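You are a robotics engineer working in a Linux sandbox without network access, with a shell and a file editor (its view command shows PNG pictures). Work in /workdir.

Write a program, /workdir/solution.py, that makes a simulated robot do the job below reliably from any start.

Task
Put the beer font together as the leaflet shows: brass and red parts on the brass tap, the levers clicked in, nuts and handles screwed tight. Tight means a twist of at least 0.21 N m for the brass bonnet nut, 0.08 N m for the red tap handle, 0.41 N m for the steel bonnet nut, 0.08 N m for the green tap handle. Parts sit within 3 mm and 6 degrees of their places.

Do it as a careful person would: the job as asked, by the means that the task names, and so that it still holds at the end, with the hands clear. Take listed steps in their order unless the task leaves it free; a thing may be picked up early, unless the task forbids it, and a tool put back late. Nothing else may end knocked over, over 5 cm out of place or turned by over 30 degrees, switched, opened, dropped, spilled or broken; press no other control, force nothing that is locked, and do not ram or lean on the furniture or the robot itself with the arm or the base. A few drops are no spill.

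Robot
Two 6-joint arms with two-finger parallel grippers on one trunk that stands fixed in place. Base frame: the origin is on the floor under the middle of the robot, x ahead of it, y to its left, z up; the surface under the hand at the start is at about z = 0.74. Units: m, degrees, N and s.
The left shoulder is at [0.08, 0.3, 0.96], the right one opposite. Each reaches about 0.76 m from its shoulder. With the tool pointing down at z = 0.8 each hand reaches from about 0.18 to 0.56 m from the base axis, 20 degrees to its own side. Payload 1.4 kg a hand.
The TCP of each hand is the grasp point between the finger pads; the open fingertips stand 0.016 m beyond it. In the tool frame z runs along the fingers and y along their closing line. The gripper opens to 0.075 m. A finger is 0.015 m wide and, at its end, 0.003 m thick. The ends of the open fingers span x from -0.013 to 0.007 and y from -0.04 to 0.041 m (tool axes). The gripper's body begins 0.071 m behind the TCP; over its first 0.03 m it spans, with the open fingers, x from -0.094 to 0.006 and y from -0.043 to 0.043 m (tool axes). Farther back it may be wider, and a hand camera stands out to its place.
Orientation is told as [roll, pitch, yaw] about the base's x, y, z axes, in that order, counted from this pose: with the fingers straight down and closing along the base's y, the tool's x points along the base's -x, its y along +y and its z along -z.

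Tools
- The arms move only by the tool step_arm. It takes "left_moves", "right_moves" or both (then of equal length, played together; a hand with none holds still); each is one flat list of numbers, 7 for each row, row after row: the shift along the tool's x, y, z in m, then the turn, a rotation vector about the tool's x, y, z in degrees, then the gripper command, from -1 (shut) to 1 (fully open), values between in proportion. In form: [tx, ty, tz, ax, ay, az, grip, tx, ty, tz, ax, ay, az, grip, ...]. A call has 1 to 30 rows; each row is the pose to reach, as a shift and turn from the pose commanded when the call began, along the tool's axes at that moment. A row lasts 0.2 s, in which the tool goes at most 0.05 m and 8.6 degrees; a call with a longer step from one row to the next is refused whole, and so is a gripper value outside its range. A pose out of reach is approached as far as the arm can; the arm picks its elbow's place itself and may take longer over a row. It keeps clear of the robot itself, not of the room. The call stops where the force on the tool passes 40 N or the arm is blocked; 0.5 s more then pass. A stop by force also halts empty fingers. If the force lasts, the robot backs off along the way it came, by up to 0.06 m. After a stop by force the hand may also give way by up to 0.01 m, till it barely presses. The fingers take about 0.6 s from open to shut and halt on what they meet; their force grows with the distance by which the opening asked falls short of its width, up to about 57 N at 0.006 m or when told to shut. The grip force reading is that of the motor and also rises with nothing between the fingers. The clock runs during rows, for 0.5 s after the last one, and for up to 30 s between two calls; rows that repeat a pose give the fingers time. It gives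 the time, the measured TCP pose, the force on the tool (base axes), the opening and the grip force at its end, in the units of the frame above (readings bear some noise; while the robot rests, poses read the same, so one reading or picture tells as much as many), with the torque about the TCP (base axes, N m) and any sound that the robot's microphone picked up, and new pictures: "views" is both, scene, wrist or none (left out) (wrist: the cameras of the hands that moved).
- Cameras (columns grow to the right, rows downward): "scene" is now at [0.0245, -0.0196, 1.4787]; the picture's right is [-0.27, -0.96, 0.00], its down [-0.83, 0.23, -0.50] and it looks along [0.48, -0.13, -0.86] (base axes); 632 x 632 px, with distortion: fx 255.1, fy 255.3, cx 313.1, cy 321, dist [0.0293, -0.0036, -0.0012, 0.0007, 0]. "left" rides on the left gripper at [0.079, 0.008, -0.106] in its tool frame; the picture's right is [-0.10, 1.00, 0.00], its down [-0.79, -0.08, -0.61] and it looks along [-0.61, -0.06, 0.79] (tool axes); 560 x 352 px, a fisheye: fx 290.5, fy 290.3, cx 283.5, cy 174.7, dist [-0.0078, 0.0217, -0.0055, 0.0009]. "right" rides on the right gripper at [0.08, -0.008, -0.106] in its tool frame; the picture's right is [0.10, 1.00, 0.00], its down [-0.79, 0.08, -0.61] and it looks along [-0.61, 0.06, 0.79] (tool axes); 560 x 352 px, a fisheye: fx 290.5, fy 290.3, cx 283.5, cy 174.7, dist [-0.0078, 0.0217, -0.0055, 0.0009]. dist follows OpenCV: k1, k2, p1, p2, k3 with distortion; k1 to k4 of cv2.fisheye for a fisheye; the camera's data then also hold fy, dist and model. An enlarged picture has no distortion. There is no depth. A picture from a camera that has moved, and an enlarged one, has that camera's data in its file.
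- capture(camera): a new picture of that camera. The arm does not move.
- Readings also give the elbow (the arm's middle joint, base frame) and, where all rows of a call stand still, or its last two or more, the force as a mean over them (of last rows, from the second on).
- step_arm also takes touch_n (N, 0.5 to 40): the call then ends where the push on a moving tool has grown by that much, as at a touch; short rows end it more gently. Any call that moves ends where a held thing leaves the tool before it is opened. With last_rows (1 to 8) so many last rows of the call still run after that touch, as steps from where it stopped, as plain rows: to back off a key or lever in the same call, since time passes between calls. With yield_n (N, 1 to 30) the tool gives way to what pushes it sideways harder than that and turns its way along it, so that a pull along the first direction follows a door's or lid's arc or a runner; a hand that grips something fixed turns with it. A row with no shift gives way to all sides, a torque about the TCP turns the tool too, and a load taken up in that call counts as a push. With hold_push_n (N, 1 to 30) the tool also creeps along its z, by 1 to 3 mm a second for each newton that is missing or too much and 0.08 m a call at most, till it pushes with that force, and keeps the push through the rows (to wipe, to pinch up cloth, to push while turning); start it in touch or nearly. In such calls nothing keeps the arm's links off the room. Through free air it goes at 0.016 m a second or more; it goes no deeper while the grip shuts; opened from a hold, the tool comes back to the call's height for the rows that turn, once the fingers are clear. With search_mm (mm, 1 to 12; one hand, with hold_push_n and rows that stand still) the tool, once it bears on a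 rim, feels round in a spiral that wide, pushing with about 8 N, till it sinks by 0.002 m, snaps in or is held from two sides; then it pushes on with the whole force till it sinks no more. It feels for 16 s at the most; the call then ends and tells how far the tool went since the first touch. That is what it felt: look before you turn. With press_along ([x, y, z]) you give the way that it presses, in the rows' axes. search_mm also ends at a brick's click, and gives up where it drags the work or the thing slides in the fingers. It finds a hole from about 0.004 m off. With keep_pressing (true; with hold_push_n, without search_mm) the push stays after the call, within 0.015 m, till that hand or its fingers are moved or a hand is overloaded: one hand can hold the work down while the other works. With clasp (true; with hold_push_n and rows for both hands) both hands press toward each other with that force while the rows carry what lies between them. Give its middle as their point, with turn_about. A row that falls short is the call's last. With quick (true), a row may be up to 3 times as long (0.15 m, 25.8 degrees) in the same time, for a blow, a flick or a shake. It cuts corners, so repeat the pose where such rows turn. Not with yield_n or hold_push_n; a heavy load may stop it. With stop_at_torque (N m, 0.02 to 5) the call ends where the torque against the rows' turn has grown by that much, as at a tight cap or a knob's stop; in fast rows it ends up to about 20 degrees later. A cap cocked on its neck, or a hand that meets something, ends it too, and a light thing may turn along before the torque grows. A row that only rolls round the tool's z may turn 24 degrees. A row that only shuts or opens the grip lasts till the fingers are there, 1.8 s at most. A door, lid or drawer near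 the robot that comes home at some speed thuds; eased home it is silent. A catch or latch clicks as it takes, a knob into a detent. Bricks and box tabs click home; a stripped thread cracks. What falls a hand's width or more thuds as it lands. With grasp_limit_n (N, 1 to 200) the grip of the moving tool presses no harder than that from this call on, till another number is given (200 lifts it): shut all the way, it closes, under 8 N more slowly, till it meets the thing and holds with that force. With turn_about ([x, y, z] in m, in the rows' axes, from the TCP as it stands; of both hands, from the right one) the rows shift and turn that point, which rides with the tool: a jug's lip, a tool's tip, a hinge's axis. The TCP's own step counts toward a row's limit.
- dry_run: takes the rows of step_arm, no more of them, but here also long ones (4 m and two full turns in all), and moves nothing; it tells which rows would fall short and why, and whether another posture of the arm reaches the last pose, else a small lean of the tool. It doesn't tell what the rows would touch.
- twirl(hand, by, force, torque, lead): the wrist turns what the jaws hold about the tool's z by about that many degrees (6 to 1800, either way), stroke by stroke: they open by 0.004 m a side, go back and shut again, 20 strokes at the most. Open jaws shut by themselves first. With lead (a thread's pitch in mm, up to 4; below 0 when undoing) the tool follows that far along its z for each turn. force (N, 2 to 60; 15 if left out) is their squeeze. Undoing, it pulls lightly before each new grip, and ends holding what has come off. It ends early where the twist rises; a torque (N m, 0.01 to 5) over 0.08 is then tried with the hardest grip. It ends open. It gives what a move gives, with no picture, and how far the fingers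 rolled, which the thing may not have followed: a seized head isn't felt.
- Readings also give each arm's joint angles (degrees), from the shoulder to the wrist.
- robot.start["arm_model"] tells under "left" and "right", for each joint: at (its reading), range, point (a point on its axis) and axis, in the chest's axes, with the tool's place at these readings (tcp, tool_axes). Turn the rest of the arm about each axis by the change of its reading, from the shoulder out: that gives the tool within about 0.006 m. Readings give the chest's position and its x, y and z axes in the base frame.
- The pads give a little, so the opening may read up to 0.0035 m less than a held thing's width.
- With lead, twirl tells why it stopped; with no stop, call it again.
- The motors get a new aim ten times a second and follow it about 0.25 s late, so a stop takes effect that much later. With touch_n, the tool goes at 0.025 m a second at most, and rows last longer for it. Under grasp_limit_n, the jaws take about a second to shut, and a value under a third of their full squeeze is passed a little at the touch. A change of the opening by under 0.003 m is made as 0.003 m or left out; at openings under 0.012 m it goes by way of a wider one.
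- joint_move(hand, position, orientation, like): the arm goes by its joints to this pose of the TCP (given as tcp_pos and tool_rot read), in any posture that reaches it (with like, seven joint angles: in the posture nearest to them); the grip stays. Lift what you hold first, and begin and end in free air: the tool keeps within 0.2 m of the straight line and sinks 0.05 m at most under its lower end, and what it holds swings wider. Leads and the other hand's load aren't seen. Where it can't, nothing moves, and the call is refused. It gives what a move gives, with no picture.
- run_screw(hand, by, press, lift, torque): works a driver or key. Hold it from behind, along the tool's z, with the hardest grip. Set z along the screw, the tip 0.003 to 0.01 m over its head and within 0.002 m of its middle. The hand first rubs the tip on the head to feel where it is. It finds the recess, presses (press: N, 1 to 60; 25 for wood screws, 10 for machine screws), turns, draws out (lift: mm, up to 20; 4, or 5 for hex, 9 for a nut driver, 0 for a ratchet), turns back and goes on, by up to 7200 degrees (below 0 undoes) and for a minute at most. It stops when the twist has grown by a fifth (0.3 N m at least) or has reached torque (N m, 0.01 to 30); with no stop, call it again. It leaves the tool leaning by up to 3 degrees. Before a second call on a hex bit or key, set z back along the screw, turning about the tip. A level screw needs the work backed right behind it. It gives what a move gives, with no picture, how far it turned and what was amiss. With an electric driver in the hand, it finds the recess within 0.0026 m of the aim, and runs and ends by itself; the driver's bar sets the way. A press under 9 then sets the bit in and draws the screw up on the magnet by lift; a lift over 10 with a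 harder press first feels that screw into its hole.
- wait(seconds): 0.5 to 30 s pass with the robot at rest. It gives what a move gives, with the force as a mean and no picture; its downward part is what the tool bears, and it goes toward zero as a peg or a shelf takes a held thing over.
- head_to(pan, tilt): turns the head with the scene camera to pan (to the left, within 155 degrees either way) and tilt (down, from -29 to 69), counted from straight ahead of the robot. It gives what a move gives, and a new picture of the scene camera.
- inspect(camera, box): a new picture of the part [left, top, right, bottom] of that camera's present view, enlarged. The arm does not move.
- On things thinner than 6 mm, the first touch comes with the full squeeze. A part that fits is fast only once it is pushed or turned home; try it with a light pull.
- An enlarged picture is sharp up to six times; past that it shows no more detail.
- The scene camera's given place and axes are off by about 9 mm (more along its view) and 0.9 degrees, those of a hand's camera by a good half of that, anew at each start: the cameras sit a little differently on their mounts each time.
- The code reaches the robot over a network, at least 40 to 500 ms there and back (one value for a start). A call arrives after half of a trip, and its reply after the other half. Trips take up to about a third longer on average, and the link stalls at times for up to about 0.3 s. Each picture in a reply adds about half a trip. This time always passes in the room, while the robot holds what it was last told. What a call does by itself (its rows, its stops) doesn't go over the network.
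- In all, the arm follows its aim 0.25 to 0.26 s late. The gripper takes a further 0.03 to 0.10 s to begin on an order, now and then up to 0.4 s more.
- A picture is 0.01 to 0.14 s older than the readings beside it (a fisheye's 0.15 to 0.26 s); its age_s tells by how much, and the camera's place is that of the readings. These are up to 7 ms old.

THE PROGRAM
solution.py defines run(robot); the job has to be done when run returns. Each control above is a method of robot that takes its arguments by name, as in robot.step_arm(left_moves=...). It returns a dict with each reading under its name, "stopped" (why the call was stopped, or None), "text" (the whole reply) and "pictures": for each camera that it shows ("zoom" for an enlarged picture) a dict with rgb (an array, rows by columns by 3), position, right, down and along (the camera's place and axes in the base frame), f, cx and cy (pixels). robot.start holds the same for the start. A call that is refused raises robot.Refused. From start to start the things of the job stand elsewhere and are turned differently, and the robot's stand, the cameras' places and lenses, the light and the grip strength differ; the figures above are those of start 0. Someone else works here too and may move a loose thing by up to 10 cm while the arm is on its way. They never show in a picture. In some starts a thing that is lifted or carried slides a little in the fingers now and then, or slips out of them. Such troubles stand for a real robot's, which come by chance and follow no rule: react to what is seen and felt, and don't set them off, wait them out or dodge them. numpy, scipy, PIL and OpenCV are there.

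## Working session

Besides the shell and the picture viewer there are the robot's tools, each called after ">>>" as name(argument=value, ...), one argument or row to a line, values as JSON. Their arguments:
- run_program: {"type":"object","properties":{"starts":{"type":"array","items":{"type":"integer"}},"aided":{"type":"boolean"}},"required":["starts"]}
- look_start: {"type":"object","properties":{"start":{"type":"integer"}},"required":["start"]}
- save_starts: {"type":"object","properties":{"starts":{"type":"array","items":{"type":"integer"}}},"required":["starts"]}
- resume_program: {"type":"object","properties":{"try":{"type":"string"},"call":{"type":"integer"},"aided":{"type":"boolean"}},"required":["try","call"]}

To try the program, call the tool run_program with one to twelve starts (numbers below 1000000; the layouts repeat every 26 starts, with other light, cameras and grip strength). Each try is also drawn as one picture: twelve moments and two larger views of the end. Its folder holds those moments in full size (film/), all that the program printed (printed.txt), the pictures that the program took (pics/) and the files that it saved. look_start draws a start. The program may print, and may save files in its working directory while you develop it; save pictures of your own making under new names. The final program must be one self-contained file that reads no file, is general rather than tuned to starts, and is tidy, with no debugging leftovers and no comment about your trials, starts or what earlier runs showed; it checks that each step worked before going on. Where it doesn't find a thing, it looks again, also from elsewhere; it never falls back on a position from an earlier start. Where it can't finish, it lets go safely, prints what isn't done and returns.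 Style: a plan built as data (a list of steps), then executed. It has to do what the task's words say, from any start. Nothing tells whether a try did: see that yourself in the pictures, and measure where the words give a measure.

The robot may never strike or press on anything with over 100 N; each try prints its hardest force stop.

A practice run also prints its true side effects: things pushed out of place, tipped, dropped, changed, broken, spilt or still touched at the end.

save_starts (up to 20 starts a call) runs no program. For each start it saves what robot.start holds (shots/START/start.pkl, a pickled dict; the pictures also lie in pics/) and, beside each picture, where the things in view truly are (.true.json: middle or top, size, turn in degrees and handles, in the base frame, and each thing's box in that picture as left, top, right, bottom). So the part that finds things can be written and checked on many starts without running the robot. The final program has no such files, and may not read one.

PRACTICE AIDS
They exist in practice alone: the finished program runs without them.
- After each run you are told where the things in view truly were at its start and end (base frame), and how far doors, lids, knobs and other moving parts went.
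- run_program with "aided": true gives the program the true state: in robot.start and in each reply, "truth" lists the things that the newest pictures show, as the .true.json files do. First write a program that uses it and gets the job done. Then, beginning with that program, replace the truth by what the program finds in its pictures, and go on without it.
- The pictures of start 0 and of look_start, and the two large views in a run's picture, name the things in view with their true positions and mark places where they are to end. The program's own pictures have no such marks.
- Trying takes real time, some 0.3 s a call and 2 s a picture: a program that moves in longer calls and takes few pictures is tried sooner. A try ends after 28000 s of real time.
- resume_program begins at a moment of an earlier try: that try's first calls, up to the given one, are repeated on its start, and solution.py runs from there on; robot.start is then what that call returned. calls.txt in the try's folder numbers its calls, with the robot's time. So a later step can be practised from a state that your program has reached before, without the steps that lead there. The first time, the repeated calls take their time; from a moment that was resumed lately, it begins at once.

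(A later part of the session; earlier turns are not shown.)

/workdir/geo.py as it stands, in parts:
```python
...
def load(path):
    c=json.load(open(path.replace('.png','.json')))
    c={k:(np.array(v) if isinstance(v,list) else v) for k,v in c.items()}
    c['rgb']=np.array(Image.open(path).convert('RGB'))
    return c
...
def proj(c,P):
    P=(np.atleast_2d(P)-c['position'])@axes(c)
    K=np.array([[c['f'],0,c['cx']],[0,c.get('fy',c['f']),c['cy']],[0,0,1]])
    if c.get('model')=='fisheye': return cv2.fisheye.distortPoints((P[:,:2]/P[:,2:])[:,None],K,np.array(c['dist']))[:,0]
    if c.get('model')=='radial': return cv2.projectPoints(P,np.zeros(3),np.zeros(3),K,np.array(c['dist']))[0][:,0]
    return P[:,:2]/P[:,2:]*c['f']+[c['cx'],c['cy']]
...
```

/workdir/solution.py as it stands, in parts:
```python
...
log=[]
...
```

```bash
cd /workdir; cat > truecam.py <<'EOF'
from geo import *
from scipy.optimize import least_squares
from scipy.spatial.transform import Rotation as Rot
import itertools
S=np.array(list(itertools.product([-.5,.5],repeat=3)))
def corners(t):
    return np.array(t['centre'])+(S*t['size'])@Rot.from_euler('z',t['yaw'],degrees=True).as_matrix().T
def moved(c,x):
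    d=dict(c);R=Rot.from_rotvec(x[3:]).as_matrix()
    d['position']=c['position']+x[:3]
    for k in('right','down','along'): d[k]=R@c[k]
    return d
def fit(c,things,size):
    W,H=size
    th=[t for t in things if t['tilt']==0 and 'box' in t]
    def res(x):
        d=moved(c,x);o=[]
        for t in th:
            uv=proj(d,corners(t));b=np.r_[uv.min(0),uv.max(0)];B=np.array(t['box'])
            ok=(B>0)&(B<np.array([W,H,W,H])-1)
            o+=list((b-B)[ok])
        return np.array(o)
    r=least_squares(res,np.zeros(6),loss='soft_l1',x_scale=0.01)
    return r.x,res(r.x),moved(c,r.x)
if __name__=='__main__':
    np.set_printoptions(precision=2,suppress=True,linewidth=200)
    for i in range(6):
        for cam in ('scene','left','right'):
            c=load(f'shots/{i}/pics/000_{cam}.png');t=json.load(open(f'shots/{i}/pics/000_{cam}.true.json'))
            x,r,d=fit(c,t['things'],c['rgb'].shape[1::-1])
            print(i,cam,x[:3]*1000,np.degrees(x[3:]),len(r),np.sqrt(np.mean(r**2)).round(2))
EOF
python3 truecam.py; python3 -c "
import pickle
L=pickle.load(open('runs/005_start0/log.pkl','rb'))
for d in L[:4]: print(d['tag'],list(d.keys()))
print(L[1]['truth'])
print(L[2]['truth'])
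"
```

```text
0 scene [-6.66 -6.57 16.9 ] [0.86 0.68 0.24] 48 2.96
0 left [-24.55   2.29   6.62] [-1.01 -5.12 -0.37] 31 6.28
0 right [-25.12   6.62  -3.8 ] [-1.66 -6.96  0.34] 29 6.5
1 scene [-48.53  15.09 -25.36] [-1.29 -3.1  -1.16] 48 2.57
1 left [-10.82  -2.38   9.46] [ 0.15 -0.15 -0.13] 28 12.51
1 right [-4.39  9.38  4.46] [-2.64  0.04 -1.65] 37 5.75
2 scene [15.84 -9.19 -8.26] [ 0.33 -0.72 -0.22] 48 2.35
2 left [1.54 2.85 0.33] [ 0.81  0.4  -2.15] 30 4.96
2 right [-2.21 -0.02  0.77] [-0.74 -0.4   3.43] 43 5.25
3 scene [-4.06 -1.1  10.54] [-0.38 -0.34 -0.31] 44 2.69
3 left [13.44  1.3   9.37] [ 0.37  2.75 -0.7 ] 40 4.2
3 right [-7.76  4.09  4.62] [-0.27 -1.77  3.61] 31 3.62
4 scene [ 5.67 -8.58 13.59] [-0.54  0.77 -0.77] 48 2.08
4 left [ 9.18 -5.13  9.21] [-0.9   3.42  2.63] 32 4.27
4 right [-11.29   0.23  10.27] [-3.37 -3.08  4.21] 32 5.52
5 scene [ 217.27 -119.48  126.18] [ 6.66 14.85  2.39] 44 9.5
5 left [ -3.74 -21.76  51.42] [6.31 5.2  5.99] 20 4.9
5 right [ 5.99 -7.11  9.81] [-1.17 -0.25  5.55] 36 4.4
jm ['stopped', 'text', 'clock', 'left_tcp_pos', 'left_tool_rot', 'left_contact_force', 'left_wrist_torque', 'left_finger_gap', 'left_gripper_force', 'left_joint angles', 'left_elbow', 'right_tcp_pos', 'right_tool_rot', 'right_contact_force', 'right_wrist_torque', 'right_finger_gap', 'right_gripper_force', 'right_joint angles', 'right_elbow', 'chest position', 'chest axes', 'head pan, tilt', 'truth', 'pictures', 'tag']
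cap ['stopped', 'text', 'taken', 'truth', 'pictures', 'tag']
ins ['stopped', 'text', '1.70 times; it has an f, cx and cy of its own', 'truth', 'pictures', 'tag']
ins ['stopped', 'text', '1.75 times; it has an f, cx and cy of its own', 'truth', 'pictures', 'tag']
[{'name': 'white bearing ring', 'centre': [0.328, 0.184, 0.767], 'size': [0.022, 0.022, 0.005], 'yaw': 79.0, 'tilt': 0, 'foot_top_z': [0.765, 0.77]}, {'name': 'brass collar', 'centre': [0.313, 0.025, 0.745], 'size': [0.021, 0.021, 0.01], 'yaw': 40.0, 'tilt': 0, 'foot_top_z': [0.74, 0.75]}, {'name': 'red beer badge', 'centre': [0.432, 0.171, 0.797], 'size': [0.062, 0.006, 0.083], 'yaw': -86.0, 'tilt': 0, 'foot_top_z': [0.756, 0.839]}, {'name': 'white bearing ring', 'centre': [0.42, -0.368, 0.767], 'size': [0.022, 0.022, 0.005], 'yaw': 93.0, 'tilt': 0, 'foot_top_z': [0.765, 0.77]}, {'name': 'steel collar', 'centre': [0.272, -0.469, 0.745], 'size': [0.021, 0.021, 0.01], 'yaw': -36.0, 'tilt': 0, 'foot_top_z': [0.74, 0.75]}, {'name': 'green beer badge', 'centre': [0.509, -0.449, 0.797], 'size': [0.062, 0.006, 0.083], 'yaw': -93.0, 'tilt': 0, 'foot_top_z': [0.756, 0.839]}, {'name': 'brass tap lever', 'centre': [0.538, 0.062, 0.746], 'size': [0.015, 0.015, 0.054], 'yaw': 10.0, 'tilt': 94, 'foot_top_z': [0.735, 0.757]}, {'name': 'brass bonnet nut', 'centre': [0.346, 0.3, 0.749], 'size': [0.032, 0.032, 0.018], 'yaw': -43.0, 'tilt': 0, 'foot_top_z': [0.74, 0.758]}, {'name': 'red tap handle', 'centre': [0.535, 0.22, 0.752], 'size': [0.028, 0.028, 0.095], 'yaw': 13.0, 'tilt': 87, 'foot_top_z': [0.735, 0.77]}, {'name': 'steel tap lever', 'centre': [0.326, -0.475, 0.746], 'size': [0.015, 0.015, 0.054], 'yaw': -112.0, 'tilt': 94, 'foot_top_z': [0.735, 0.757]}, {'name': 'steel bonnet nut', 'centre': [0.305, -0.027, 0.749], 'size':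 [0.032, 0.032, 0.018], 'yaw': -13.0, 'tilt': 0, 'foot_top_z': [0.74, 0.758]}, {'name': 'green tap handle', 'centre': [0.355, -0.199, 0.752], 'size': [0.028, 0.028, 0.095], 'yaw': -176.0, 'tilt': 87, 'foot_top_z': [0.733, 0.771]}, {'name': 'red badge holder', 'centre': [0.43, 0.2, 0.755], 'size': [0.13, 0.05, 0.03], 'yaw': -86.0, 'tilt': 0, 'foot_top_z': [0.74, 0.77]}, {'name': 'brass parts holder', 'centre': [0.327, 0.179, 0.757], 'size': [0.156, 0.05, 0.034], 'yaw': -101.0, 'tilt': 0, 'foot_top_z': [0.74, 0.774]}, {'name': 'leaflet', 'centre': [0.624, -0.435, 0.888], 'size': [0.42, 0.115, 0.296], 'yaw': -90.0, 'tilt': 0, 'foot_top_z': [0.74, 1.036]}, {'name': 'steel parts holder', 'centre': [0.42, -0.373, 0.757], 'size': [0.156, 0.05, 0.034], 'yaw': -87.0, 'tilt': 0, 'foot_top_z': [0.74, 0.774]}]
[{'name': 'white bearing ring', 'centre': [0.328, 0.184, 0.767], 'size': [0.022, 0.022, 0.005], 'yaw': 79.0, 'tilt': 0, 'foot_top_z': [0.765, 0.77]}, {'name': 'brass collar', 'centre': [0.313, 0.025, 0.745], 'size': [0.021, 0.021, 0.01], 'yaw': 40.0, 'tilt': 0, 'foot_top_z': [0.74, 0.75]}, {'name': 'red beer badge', 'centre': [0.432, 0.171, 0.797], 'size': [0.062, 0.006, 0.083], 'yaw': -86.0, 'tilt': 0, 'foot_top_z': [0.756, 0.839]}, {'name': 'white bearing ring', 'centre': [0.42, -0.368, 0.767], 'size': [0.022, 0.022, 0.005], 'yaw': 93.0, 'tilt': 0, 'foot_top_z': [0.765, 0.77]}, {'name': 'steel collar', 'centre': [0.272, -0.469, 0.745], 'size': [0.021, 0.021, 0.01], 'yaw': -36.0, 'tilt': 0, 'foot_top_z': [0.74, 0.75]}, {'name': 'green beer badge', 'centre': [0.509, -0.449, 0.797], 'size': [0.062, 0.006, 0.083], 'yaw': -93.0, 'tilt': 0, 'foot_top_z': [0.756, 0.839]}, {'name': 'brass tap lever', 'centre': [0.538, 0.062, 0.746], 'size': [0.015, 0.015, 0.054], 'yaw': 10.0, 'tilt':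 94, 'foot_top_z': [0.735, 0.757]}, {'name': 'brass bonnet nut', 'centre': [0.346, 0.3, 0.749], 'size': [0.032, 0.032, 0.018], 'yaw': -43.0, 'tilt': 0, 'foot_top_z': [0.74, 0.758]}, {'name': 'red tap handle', 'centre': [0.535, 0.22, 0.752], 'size': [0.028, 0.028, 0.095], 'yaw': 13.0, 'tilt': 87, 'foot_top_z': [0.735, 0.77]}, {'name': 'steel tap lever', 'centre': [0.326, -0.475, 0.746], 'size': [0.015, 0.015, 0.054], 'yaw': -112.0, 'tilt': 94, 'foot_top_z': [0.735, 0.757]}, {'name': 'steel bonnet nut', 'centre': [0.305, -0.027, 0.749], 'size': [0.032, 0.032, 0.018], 'yaw': -13.0, 'tilt': 0, 'foot_top_z': [0.74, 0.758]}, {'name': 'green tap handle', 'centre': [0.355, -0.199, 0.752], 'size': [0.028, 0.028, 0.095], 'yaw': -176.0, 'tilt': 87, 'foot_top_z': [0.733, 0.771]}, {'name': 'red badge holder', 'centre': [0.43, 0.2, 0.755], 'size': [0.13, 0.05, 0.03], 'yaw': -86.0, 'tilt': 0, 'foot_top_z': [0.74, 0.77]}, {'name': 'brass parts holder', 'centre': [0.327, 0.179, 0.757], 'size': [0.156, 0.05, 0.034], 'yaw': -101.0, 'tilt': 0, 'foot_top_z': [0.74, 0.774]}, {'name': 'leaflet', 'centre': [0.624, -0.435, 0.888], 'size': [0.42, 0.115, 0.296], 'yaw': -90.0, 'tilt': 0, 'foot_top_z': [0.74, 1.036]}, {'name': 'steel parts holder', 'centre': [0.42, -0.373, 0.757], 'size': [0.156, 0.05, 0.034], 'yaw': -87.0, 'tilt': 0, 'foot_top_z': [0.74, 0.774]}]
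```

```bash
cd /workdir; cat > devlib.py <<'EOF'
import numpy as np, pickle
from scipy.spatial.transform import Rotation as Rot
np.set_printoptions(precision=4,suppress=True,linewidth=200)
R0=np.array([[-1,0,0],[0,1,0],[0,0,-1.]])
def rot_from_rpy(rpy): return Rot.from_euler('xyz',rpy,degrees=True).as_matrix()@R0
def rpy_from_rot(R): return Rot.from_matrix(R@R0.T).as_euler('xyz',degrees=True)
class Dev:
    def __init__(s,robot):
        s.r=robot; s.log=[]; s.last=dict(robot.start); s.n=0
        s.cmd={h:s.pose(h) for h in('left','right')}; s.grip={'left':1,'right':1}
    def call(s,name,**k):
        r=getattr(s.r,name)(**k); s.n+=1
        s.last.update({a:b for a,b in r.items() if a!='pictures'})
        d=dict(s.last); d['pictures']={c:{a:b for a,b in p.items() if a!='rgb'} for c,p in r.get('pictures',{}).items()}
        d['call']=name; d['args']=k; d['n']=s.n; d['cmd']=dict(s.cmd); s.log.append(d); return r
    def save(s): pickle.dump(s.log,open('log.pkl','wb'))
    def pose(s,h): return np.array(s.last[h+'_tcp_pos']),rot_from_rpy(s.last[h+'_tool_rot'])
    def show(s,h,tag=''):
        p,R=s.pose(h);c=s.cmd[h]
        print(s.n,tag,h,'t',s.last['clock'],p,s.last[h+'_tool_rot'],'err mm',((p-c[0])*1000).round(1),'F',s.last[h+'_contact_force'],'T',s.last[h+'_wrist_torque'],'gap',s.last[h+'_finger_gap'],s.last[h+'_gripper_force'],s.last['stopped'] or '')
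    def jm(s,h,p,o):
        try:
            s.call('joint_move',hand=h,position=list(map(float,p)),orientation=list(map(float,o))); s.cmd[h]=(np.array(p,float),rot_from_rpy(o)); s.show(h,'jm'); return True
        except s.r.Refused as e: print('refused',p,o,e); return False
    def go(s,h,p=None,R=None,grip=None,step=0.03,astep=8,hold=0,quiet=False,**k):
        p0,Ra=s.cmd[h]
        p=p0 if p is None else np.array(p,float); R=Ra if R is None else np.array(R,float)
        if R.shape==(3,): R=rot_from_rpy(R)
        if grip is not None: s.grip[h]=grip
        t=Ra.T@(p-p0); w=np.degrees(Rot.from_matrix(Ra.T@R).as_rotvec())
        n=int(max(1,np.ceil(np.linalg.norm(t)/step),np.ceil(np.linalg.norm(w)/astep)))
        rows=[]
        for i in list(range(1,n+1))+[n]*hold: rows+=list(t*i/n)+list(w*i/n)+[s.grip[h]]
        r=s.call('step_arm',**{h+'_moves':[float(x) for x in rows]},**k)
        s.cmd[h]=(p,R)
        if not quiet: s.show(h,'go')
        if r['stopped']: s.cmd[h]=s.pose(h)
        return r
    def cap(s,h): return s.call('capture',camera=h)['pictures'][h]
    def ins(s,h,b): return s.call('inspect',camera=h,box=[int(x) for x in b])['pictures']['zoom']
    def thing(s,name,near=None):
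        c=[t for t in s.last['truth'] if t['name']==name]
        if near is not None: c.sort(key=lambda t:np.linalg.norm(np.array(t['centre'])-near))
        return c[0] if c else None
    def tell(s,name,near=None):
        t=s.thing(name,near); print('     truth',name,t and (t['centre'],t['yaw'],t['tilt'],t['foot_top_z']))
EOF
cat > mk.sh <<'EOF'
#!/bin/bash
# usage: mk.sh exp.py  -> solution.py = devlib + exp
cat devlib.py $1 > solution.py
EOF
chmod +x mk.sh
cat > e1.py <<'EOF'
def run(robot):
    d=Dev(robot)
    d.jm('right',[0.25,-0.55,1.0],[0,0,-50])
    d.jm('left',[0.25,0.55,1.0],[0,0,50])
    d.call('head_to',pan=0,tilt=60)
    for y in (255,335):
        for x in (185,270,355,440): d.ins('scene',[x,y,x+105,y+105])
    for p,o in [([0.40,0.25,0.88],[0,0,0]),([0.35,0.15,0.86],[0,0,-30]),([0.35,0.15,0.86],[0,0,40]),([0.35,0.15,0.86],[0,0,-100]),
                ([0.35,0.0,0.86],[0,0,-45]),([0.35,0.0,0.88],[0,-25,-45]),([0.40,-0.1,0.88],[0,-25,-50]),([0.5,0.2,0.90],[0,-20,-10]),([0.30,0.25,0.95],[0,0,-10]),
                ([0.40,0.05,1.0],[0,-25,-35]),([0.40,0.05,0.95],[0,-40,-35]),([0.40,0.25,0.88],[0,0,0])]:
        if d.jm('left',p,o):
            d.call('wait',seconds=0.5); d.show('left'); d.cap('left')
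    d.jm('left',[0.40,0.05,0.95],[0,-40,-35])
    d.call('wait',seconds=0.5)
    box=[250,30,330,110]
    d.ins('left',box)
    for ax in range(3):
        for sgn in (1,1,1,-1,-1,-1):
            p=d.cmd['left'][0].copy(); p[ax]+=0.001*sgn
            d.go('left',p,hold=1); d.ins('left',box)
    d.save()
EOF
./mk.sh e1.py
```

```text
(no output)
```

>>> run_program(
  starts=[0],
  aided=true,
)

```text
start 0: the program ran to its end; ended at 61 s after 86 calls; force stops 2, the hardest at 42 N; side effects: none; picture: runs/006_start0/film.png
truly, at the start (base frame, m): white bearing ring middle [0.328, 0.184, 0.767], turned 79.0 degrees; brass collar middle [0.313, 0.025, 0.745], turned 40.0 degrees; red beer badge middle [0.432, 0.171, 0.797], turned -86.0 degrees; white bearing ring middle [0.42, -0.368, 0.767], turned 93.0 degrees; steel collar middle [0.272, -0.469, 0.745], turned -36.0 degrees; green beer badge middle [0.509, -0.449, 0.797], turned -93.0 degrees; brass tap lever middle [0.538, 0.062, 0.746], turned 10.0 degrees; brass bonnet nut middle [0.346, 0.3, 0.749], turned -43.0 degrees; red tap handle middle [0.535, 0.22, 0.752], turned 13.0 degrees; steel tap lever middle [0.326, -0.475, 0.746], turned -112.0 degrees; steel bonnet nut middle [0.305, -0.027, 0.749], turned -13.0 degrees; green tap handle middle [0.355, -0.199, 0.752], turned -176.0 degrees; steel parts holder middle [0.42, -0.373, 0.757], turned -87.0 degrees; red badge holder middle [0.43, 0.2, 0.755], turned -86.0 degrees; brass parts holder middle [0.327, 0.179, 0.757], turned -101.0 degrees; green badge holder middle [0.511, -0.419, 0.755], turned -93.0 degrees
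truly, at the end (base frame, m): white bearing ring middle [0.328, 0.184, 0.767], turned 79.0 degrees; brass collar middle [0.313, 0.025, 0.745], turned 40.0 degrees; red beer badge middle [0.432, 0.171, 0.797], turned -86.0 degrees; white bearing ring middle [0.42, -0.368, 0.767], turned 93.0 degrees; steel collar middle [0.272, -0.469, 0.745], turned -36.0 degrees; green beer badge middle [0.509, -0.449, 0.797], turned -93.0 degrees; brass tap lever middle [0.538, 0.062, 0.746], turned 10.0 degrees; brass bonnet nut middle [0.346, 0.3, 0.749], turned -43.0 degrees; red tap handle middle [0.535, 0.22, 0.752], turned 13.0 degrees; steel tap lever middle [0.326, -0.475, 0.746], turned -112.0 degrees; steel bonnet nut middle [0.305, -0.027, 0.749], turned -13.0 degrees; green tap handle middle [0.355, -0.199, 0.752], turned -176.0 degrees; brush strip middle [0.294, -0.712, 0.826], turned -90.0 degrees; brass parts holder middle [0.327, 0.179, 0.757], turned -101.0 degrees; red badge holder middle [0.43, 0.2, 0.755], turned -86.0 degrees; brush strip middle [0.294, -0.764, 0.826], turned -90.0 degrees
 0.1 -1.1] F [-0.7, 0.6, 0.3] T [0.0, 0.02, -0.03] gap 0.0746 0.1 
53 go left t 40.9 [0.4004 0.0506 0.9489] [-0.2, -39.8, -34.8] err mm [-1.6  0.6 -1.1] F [-0.8, 0.8, 0.2] T [0.0, 0.02, 0.02] gap 0.0746 0.2 
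55 go left t 42.1 [0.4004 0.0506 0.9489] [-0.2, -39.8, -34.8] err mm [-2.6  0.6 -1.1] F [-1.0, 0.1, 0.0] T [0.01, -0.02, 0.0] gap 0.0746 0.1 
57 go left t 43.3 [0.4003 0.0505 0.9492] [-0.2, -39.8, -34.8] err mm [-1.7  0.5 -0.8] F [1.1, -0.1, -0.3] T [-0.01, 0.02, 0.01] gap 0.0746 0.0 
59 go left t 44.5 [0.4003 0.0505 0.9492] [-0.2, -39.8, -34.8] err mm [-0.7  0.5 -0.8] F [0.2, -0.5, 0.1] T [0.0, 0.04, 0.02] gap 0.0746 0.1 
61 go left t 45.7 [0.3996 0.0493 0.9492] [-0.2, -39.8, -35.0] err mm [-0.4 -0.7 -0.8] F [-0.7, -1.0, 0.1] T [0.02, 0.02, -0.02] gap 0.0746 0.1 
63 go left t 47.0 [0.3994 0.0511 0.9492] [-0.2, -39.8, -34.8] err mm [-0.6  0.1 -0.8] F [1.9, -0.3, -0.6] T [-0.02, 0.0, 0.01] gap 0.0746 0.0 
65 go left t 48.2 [0.3992 0.0521 0.9489] [-0.2, -39.8, -34.8] err mm [-0.8  0.1 -1.1] F [1.1, -0.7, 0.5] T [0.0, 0.01, 0.01] gap 0.0746 0.0 
67 go left t 49.4 [0.3991 0.0529 0.9487] [-0.2, -39.7, -34.8] err mm [-0.9 -0.1 -1.3] F [0.8, -1.3, 0.4] T [0.02, 0.03, 0.03] gap 0.0746 0.1 
69 go left t 50.7 [0.3989 0.0524 0.9485] [-0.1, -39.7, -34.8] err mm [-1.1  0.4 -1.5] F [0.5, -0.3, 0.0] T [-0.02, -0.03, 0.0] gap 0.0746 0.0 
71 go left t 51.9 [0.3989 0.0517 0.9485] [-0.1, -39.8, -34.9] err mm [-1.1  0.7 -1.5] F [-0.3, 0.0, 0.0] T [-0.02, 0.0, -0.04] gap 0.0746 0.1 
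73 go left t 53.1 [0.3988 0.05   0.9489] [-0.1, -39.9, -35.1] err mm [-1.2  0.  -1.1] F [-0.7, -0.4, -0.1] T [-0.02, -0.01, 0.03] gap 0.0746 0.0 
75 go left t 54.4 [0.3991 0.05   0.95  ] [-0.1, -40.0, -35.1] err mm [-0.9  0.  -1. ] F [-0.3, 0.2, 0.1] T [-0.04, -0.01, -0.01] gap 0.0746 0.1 
77 go left t 55.6 [0.4003 0.0496 0.9516] [-0.1, -40.2, -35.0] err mm [ 0.3 -0.4 -0.4] F [-0.4, 0.5, -0.2] T [-0.02, -0.01, 0.0] gap 0.0746 0.1 
79 go left t 56.8 [0.4002 0.0496 0.9521] [-0.1, -40.1, -35.0] err mm [ 0.2 -0.4 -0.9] F [-0.6, 0.0, -1.0] T [-0.01, -0.02, 0.02] gap 0.0746 0.1 
81 go left t 58.0 [0.4    0.0491 0.9519] [-0.1, -40.1, -35.1] err mm [ 0.  -0.9 -0.1] F [0.6, -0.3, -0.3] T [0.0, -0.03, -0.02] gap 0.0746 0.0 
83 go left t 59.2 [0.3995 0.0492 0.9513] [-0.1, -40.0, -35.1] err mm [-0.5 -0.8  0.3] F [0.6, 0.5, -0.3] T [0.02, -0.01, 0.0] gap 0.0746 0.0 
85 go left t 60.4 [0.3996 0.0492 0.9509] [-0.1, -40.0, -35.1] err mm [-0.4 -0.8  0.9] F [-0.1, -0.3, 1.0] T [0.01, 0.06, 0.04] gap 0.0746 0.1
```

```bash
cd /workdir; cat $(ls -d runs/* | tail -1)/printed.txt
```

```text
1 jm right t 1.4 [ 0.2503 -0.5521  0.9985] [-0.3, -0.3, -50.3] err mm [ 0.3 -2.1 -1.5] F [0.4, -0.8, -0.2] T [0.0, -0.01, -0.05] gap 0.0749 0.0 
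2 jm left t 2.8 [0.2495 0.5511 0.9981] [0.3, 0.0, 50.2] err mm [-0.5  1.1 -1.9] F [-1.0, -0.3, -1.4] T [-0.01, 0.0, 0.01] gap 0.0749 0.0 
12 jm left t 7.2 [0.4005 0.2505 0.8809] [-0.2, -0.2, -0.2] err mm [0.5 0.5 0.9] F [-0.1, -0.8, 0.4] T [-0.01, 0.0, 0.01] gap 0.0749 0.1 
13  left t 8.3 [0.4003 0.2502 0.8807] [-0.2, -0.2, -0.2] err mm [0.3 0.2 0.7] F [-0.8, -0.3, -0.1] T [-0.01, 0.0, 0.0] gap 0.0749 0.0 
15 jm left t 9.7 [0.3497 0.1496 0.8595] [0.0, 0.3, -29.6] err mm [-0.3 -0.4 -0.5] F [0.9, -1.4, -0.6] T [-0.01, 0.0, 0.0] gap 0.0749 0.0 
16  left t 10.8 [0.3493 0.1492 0.8594] [-0.1, 0.3, -29.6] err mm [-0.7 -0.8 -0.6] F [1.0, -1.1, -0.3] T [-0.02, 0.03, -0.02] gap 0.0749 0.0 
18 jm left t 12.2 [0.3489 0.1501 0.859 ] [0.2, 0.2, 39.5] err mm [-1.1  0.1 -1. ] F [0.8, 0.4, -0.1] T [-0.01, 0.05, 0.02] gap 0.0749 0.0 
19  left t 13.3 [0.349  0.1503 0.8594] [0.1, 0.1, 39.8] err mm [-1.   0.3 -0.6] F [0.8, -0.4, 0.6] T [0.02, 0.04, -0.01] gap 0.0749 0.0 
21 jm left t 15.1 [0.3499 0.1504 0.86  ] [-0.1, 0.0, -99.7] err mm [-0.1  0.4  0. ] F [0.9, -0.4, 0.1] T [0.0, 0.01, -0.02] gap 0.0749 0.0 
22  left t 16.2 [0.3499 0.1504 0.86  ] [-0.1, 0.0, -99.7] err mm [-0.1  0.4  0. ] F [1.2, -0.5, -0.8] T [0.0, -0.02, 0.02] gap 0.0749 0.1 
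24 jm left t 17.6 [0.3485 0.0102 0.8624] [1.4, 1.9, -43.3] err mm [-1.5 10.2  2.4] F [0.0, 5.4, -0.2] T [-0.25, 0.03, 0.53] gap 0.0749 0.3 
25  left t 18.7 [0.3485 0.0099 0.8624] [1.4, 1.8, -43.3] err mm [-1.5  9.9  2.4] F [-0.2, 5.2, 1.0] T [-0.32, 0.0, 0.49] gap 0.0749 0.1 
27 jm left t 20.1 [0.3503 0.0009 0.879 ] [0.3, -24.7, -44.4] err mm [ 0.3  0.9 -1. ] F [0.7, -1.4, 1.0] T [0.03, 0.0, 0.0] gap 0.0749 0.1 
28  left t 21.3 [0.3503 0.001  0.879 ] [0.3, -24.7, -44.4] err mm [ 0.3  1.  -1. ] F [-0.2, -1.0, -0.8] T [0.03, 0.01, 0.0] gap 0.0749 0.0 
30 jm left t 22.7 [ 0.4005 -0.1     0.8809] [0.1, -25.2, -49.5] err mm [0.5 0.  0.9] F [-1.6, 1.8, -0.7] T [0.01, 0.0, 0.03] gap 0.0749 0.0 
31  left t 23.8 [ 0.4006 -0.1001  0.881 ] [0.1, -25.2, -49.5] err mm [ 0.6 -0.1  1. ] F [-0.9, 0.7, -0.4] T [0.03, -0.02, 0.02] gap 0.0749 0.0 
33 jm left t 25.1 [ 0.4079 -0.0975  0.8949] [-13.3, -27.3, -40.3] err mm [ -92.1 -297.5   -5.1] F [-4.4, -0.3, 0.2] T [0.1, -0.08, 0.01] gap 0.0706 0.0 stopped (left hand): the force on the tool passed its limit at 42 N (the readings are from after the stop); the commanded pose is now the measured one
34  left t 26.2 [ 0.4079 -0.0974  0.8951] [-13.1, -27.3, -40.4] err mm [ -92.1 -297.4   -4.9] F [-1.5, -2.9, 1.1] T [0.14, -0.09, -0.01] gap 0.0703 0.1 
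36 jm left t 27.5 [ 0.4    -0.0756  0.9152] [-19.0, -27.2, -39.4] err mm [ 100.  -325.6  -34.8] F [-2.5, -2.3, 0.6] T [0.15, -0.18, -0.09] gap 0.0672 0.1 stopped (left hand): the force on the tool passed its limit at 40 N (the readings are from after the stop); the commanded pose is now the measured one
37  left t 28.6 [ 0.4    -0.0756  0.9149] [-19.0, -27.1, -39.4] err mm [ 100.  -325.6  -35.1] F [-3.9, -1.7, -0.6] T [0.14, -0.18, -0.15] gap 0.0672 0.1 
39 jm left t 29.8 [0.4003 0.0479 0.9997] [-0.4, -25.1, -34.8] err mm [ 0.3 -2.1 -0.3] F [1.7, -1.3, 0.4] T [-0.03, -0.03, -0.01] gap 0.0677 0.1 
40  left t 30.9 [0.4004 0.048  0.9997] [-0.4, -25.2, -34.8] err mm [ 0.4 -2.  -0.3] F [1.1, -0.9, 0.6] T [-0.02, -0.04, 0.01] gap 0.0677 0.0 
42 jm left t 32.5 [0.3998 0.049  0.9494] [-0.5, -39.6, -34.5] err mm [-0.2 -1.  -0.6] F [0.6, -1.0, 0.7] T [-0.07, 0.0, 0.0] gap 0.0677 0.1 
43  left t 33.6 [0.3997 0.0491 0.9493] [-0.5, -39.6, -34.5] err mm [-0.3 -0.9 -0.7] F [0.0, -0.7, -1.3] T [-0.01, 0.02, 0.0] gap 0.0677 0.0 
45 jm left t 34.9 [0.4008 0.2511 0.8801] [0.2, -0.2, -0.3] err mm [0.8 1.1 0.1] F [-0.7, -0.2, 0.1] T [0.01, 0.01, -0.01] gap 0.0677 0.1 
46  left t 36.0 [0.4008 0.2516 0.8801] [0.3, -0.2, -0.3] err mm [0.8 1.6 0.1] F [-1.0, 0.9, 0.1] T [0.02, -0.02, -0.04] gap 0.0677 0.0 
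48 jm left t 37.4 [0.3993 0.0494 0.9491] [-0.3, -39.8, -34.8] err mm [-0.7 -0.6 -0.9] F [1.2, -1.6, 0.6] T [0.0, 0.02, 0.0] gap 0.0677 0.1 
51 go left t 39.7 [0.3996 0.0501 0.9489] [-0.3, -39.7, -34.8] err mm [-1.4  0.1 -1.1] F [-0.7, 0.6, 0.3] T [0.0, 0.02, -0.03] gap 0.0746 0.1 
53 go left t 40.9 [0.4004 0.0506 0.9489] [-0.2, -39.8, -34.8] err mm [-1.6  0.6 -1.1] F [-0.8, 0.8, 0.2] T [0.0, 0.02, 0.02] gap 0.0746 0.2 
55 go left t 42.1 [0.4004 0.0506 0.9489] [-0.2, -39.8, -34.8] err mm [-2.6  0.6 -1.1] F [-1.0, 0.1, 0.0] T [0.01, -0.02, 0.0] gap 0.0746 0.1 
57 go left t 43.3 [0.4003 0.0505 0.9492] [-0.2, -39.8, -34.8] err mm [-1.7  0.5 -0.8] F [1.1, -0.1, -0.3] T [-0.01, 0.02, 0.01] gap 0.0746 0.0 
59 go left t 44.5 [0.4003 0.0505 0.9492] [-0.2, -39.8, -34.8] err mm [-0.7  0.5 -0.8] F [0.2, -0.5, 0.1] T [0.0, 0.04, 0.02] gap 0.0746 0.1 
61 go left t 45.7 [0.3996 0.0493 0.9492] [-0.2, -39.8, -35.0] err mm [-0.4 -0.7 -0.8] F [-0.7, -1.0, 0.1] T [0.02, 0.02, -0.02] gap 0.0746 0.1 
63 go left t 47.0 [0.3994 0.0511 0.9492] [-0.2, -39.8, -34.8] err mm [-0.6  0.1 -0.8] F [1.9, -0.3, -0.6] T [-0.02, 0.0, 0.01] gap 0.0746 0.0 
65 go left t 48.2 [0.3992 0.0521 0.9489] [-0.2, -39.8, -34.8] err mm [-0.8  0.1 -1.1] F [1.1, -0.7, 0.5] T [0.0, 0.01, 0.01] gap 0.0746 0.0 
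67 go left t 49.4 [0.3991 0.0529 0.9487] [-0.2, -39.7, -34.8] err mm [-0.9 -0.1 -1.3] F [0.8, -1.3, 0.4] T [0.02, 0.03, 0.03] gap 0.0746 0.1 
69 go left t 50.7 [0.3989 0.0524 0.9485] [-0.1, -39.7, -34.8] err mm [-1.1  0.4 -1.5] F [0.5, -0.3, 0.0] T [-0.02, -0.03, 0.0] gap 0.0746 0.0 
71 go left t 51.9 [0.3989 0.0517 0.9485] [-0.1, -39.8, -34.9] err mm [-1.1  0.7 -1.5] F [-0.3, 0.0, 0.0] T [-0.02, 0.0, -0.04] gap 0.0746 0.1 
73 go left t 53.1 [0.3988 0.05   0.9489] [-0.1, -39.9, -35.1] err mm [-1.2  0.  -1.1] F [-0.7, -0.4, -0.1] T [-0.02, -0.01, 0.03] gap 0.0746 0.0 
75 go left t 54.4 [0.3991 0.05   0.95  ] [-0.1, -40.0, -35.1] err mm [-0.9  0.  -1. ] F [-0.3, 0.2, 0.1] T [-0.04, -0.01, -0.01] gap 0.0746 0.1 
77 go left t 55.6 [0.4003 0.0496 0.9516] [-0.1, -40.2, -35.0] err mm [ 0.3 -0.4 -0.4] F [-0.4, 0.5, -0.2] T [-0.02, -0.01, 0.0] gap 0.0746 0.1 
79 go left t 56.8 [0.4002 0.0496 0.9521] [-0.1, -40.1, -35.0] err mm [ 0.2 -0.4 -0.9] F [-0.6, 0.0, -1.0] T [-0.01, -0.02, 0.02] gap 0.0746 0.1 
81 go left t 58.0 [0.4    0.0491 0.9519] [-0.1, -40.1, -35.1] err mm [ 0.  -0.9 -0.1] F [0.6, -0.3, -0.3] T [0.0, -0.03, -0.02] gap 0.0746 0.0 
83 go left t 59.2 [0.3995 0.0492 0.9513] [-0.1, -40.0, -35.1] err mm [-0.5 -0.8  0.3] F [0.6, 0.5, -0.3] T [0.02, -0.01, 0.0] gap 0.0746 0.0 
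85 go left t 60.4 [0.3996 0.0492 0.9509] [-0.1, -40.0, -35.1] err mm [-0.4 -0.8  0.9] F [-0.1, -0.3, 1.0] T [0.01, 0.06, 0.04] gap 0.0746 0.1 
```

```bash
cd /workdir; python3 -c "
from PIL import Image
d='runs/006_start0/pics/'
import glob
fs=sorted(glob.glob(d+'*_left.png'))[1:]
print(fs)
W=Image.new('RGB',(4*448,3*282))
for k,f in enumerate(fs[:12]): W.paste(Image.open(f).rotate(180).resize((448,282)),((k%4)*448,(k//4)*282))
W.save('pics/a.png')
"
```

```text
['runs/006_start0/pics/014_left.png', 'runs/006_start0/pics/018_left.png', 'runs/006_start0/pics/021_left.png', 'runs/006_start0/pics/025_left.png', 'runs/006_start0/pics/028_left.png', 'runs/006_start0/pics/032_left.png', 'runs/006_start0/pics/035_left.png', 'runs/006_start0/pics/039_left.png', 'runs/006_start0/pics/042_left.png', 'runs/006_start0/pics/045_left.png', 'runs/006_start0/pics/049_left.png', 'runs/006_start0/pics/052_left.png']
```

View /workdir/pics/a.png

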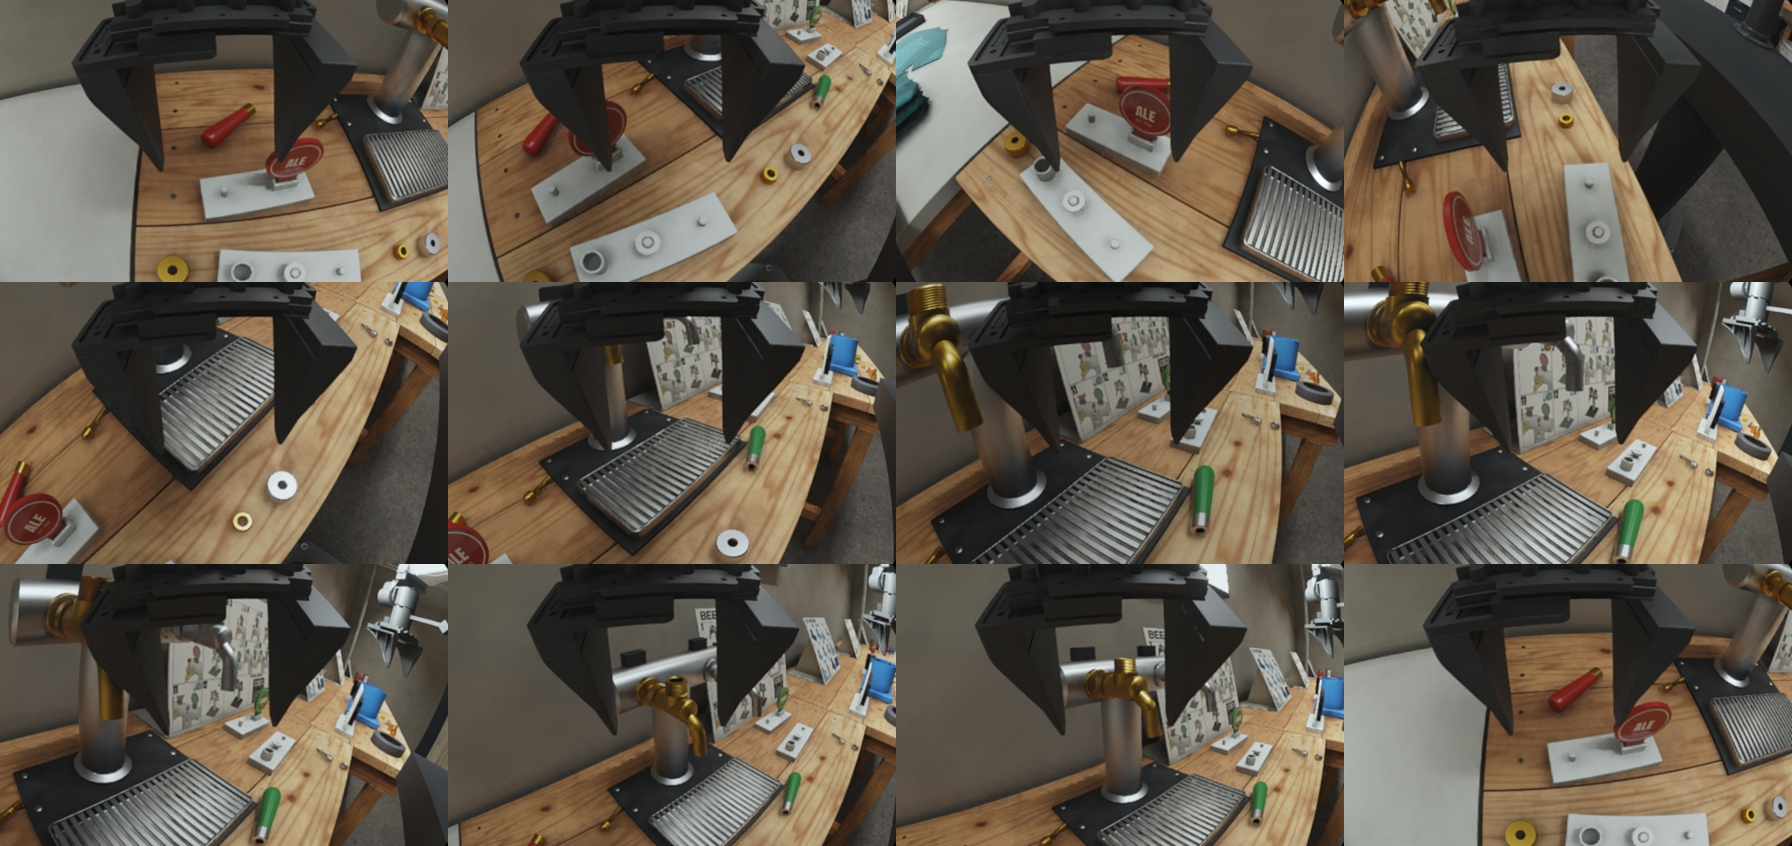

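```bash
cd /workdir; ls runs/006_start0/pics | grep png | tr '\n' ' '; cat > ortho.py <<'EOF'
from geo import *
from truecam import moved
import glob
def ortho(cams,x0=0.2,x1=0.72,y0=-0.6,y1=0.4,res=0.0005,z=0.74):
    xs=np.arange(x1,x0,-res);ys=np.arange(y1,y0,-res)
    X,Y=np.meshgrid(xs,ys,indexing='ij');P=np.c_[X.ravel(),Y.ravel(),np.full(X.size,z)]
    acc=np.zeros(X.shape+(3,));w=np.zeros(X.shape)
    for c in cams:
        uv=proj(c,P).reshape(X.shape+(2,)).astype(np.float32);h,ww=c['rgb'].shape[:2]
        m=np.clip(np.minimum(np.minimum(uv[...,0],ww-1-uv[...,0]),np.minimum(uv[...,1],h-1-uv[...,1])),0,30)
        acc+=cv2.remap(c['rgb'],uv[...,0],uv[...,1],cv2.INTER_LINEAR)*m[...,None];w+=m
    return (acc/np.maximum(w,1e-6)[...,None]).astype(np.uint8),(lambda uv:np.c_[x1-res*np.atleast_2d(uv)[:,1],y1-res*np.atleast_2d(uv)[:,0],np.full(len(np.atleast_2d(uv)),z)])
if __name__=='__main__':
    cams=[load(f'runs/006_start0/pics/{i:03d}_zoom.png') for i in range(4,12)]
    o,f=ortho(cams); Image.fromarray(o).save('pics/a.png')
EOF
python3 ortho.py
```

```text
000_left.png 000_right.png 000_scene.png 003_scene.png 004_zoom.png 005_zoom.png 006_zoom.png 007_zoom.png 008_zoom.png 009_zoom.png 010_zoom.png 011_zoom.png 014_left.png 018_left.png 021_left.png 025_left.png 028_left.png 032_left.png 035_left.png 039_left.png 042_left.png 045_left.png 049_left.png 052_left.png 056_zoom.png 058_zoom.png 060_zoom.png 062_zoom.png 064_zoom.png 067_zoom.png 069_zoom.png 071_zoom.png 073_zoom.png 075_zoom.png 078_zoom.png 080_zoom.png 082_zoom.png 084_zoom.png 086_zoom.png 089_zoom.png 091_zoom.png 093_zoom.png 095_zoom.png 
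```

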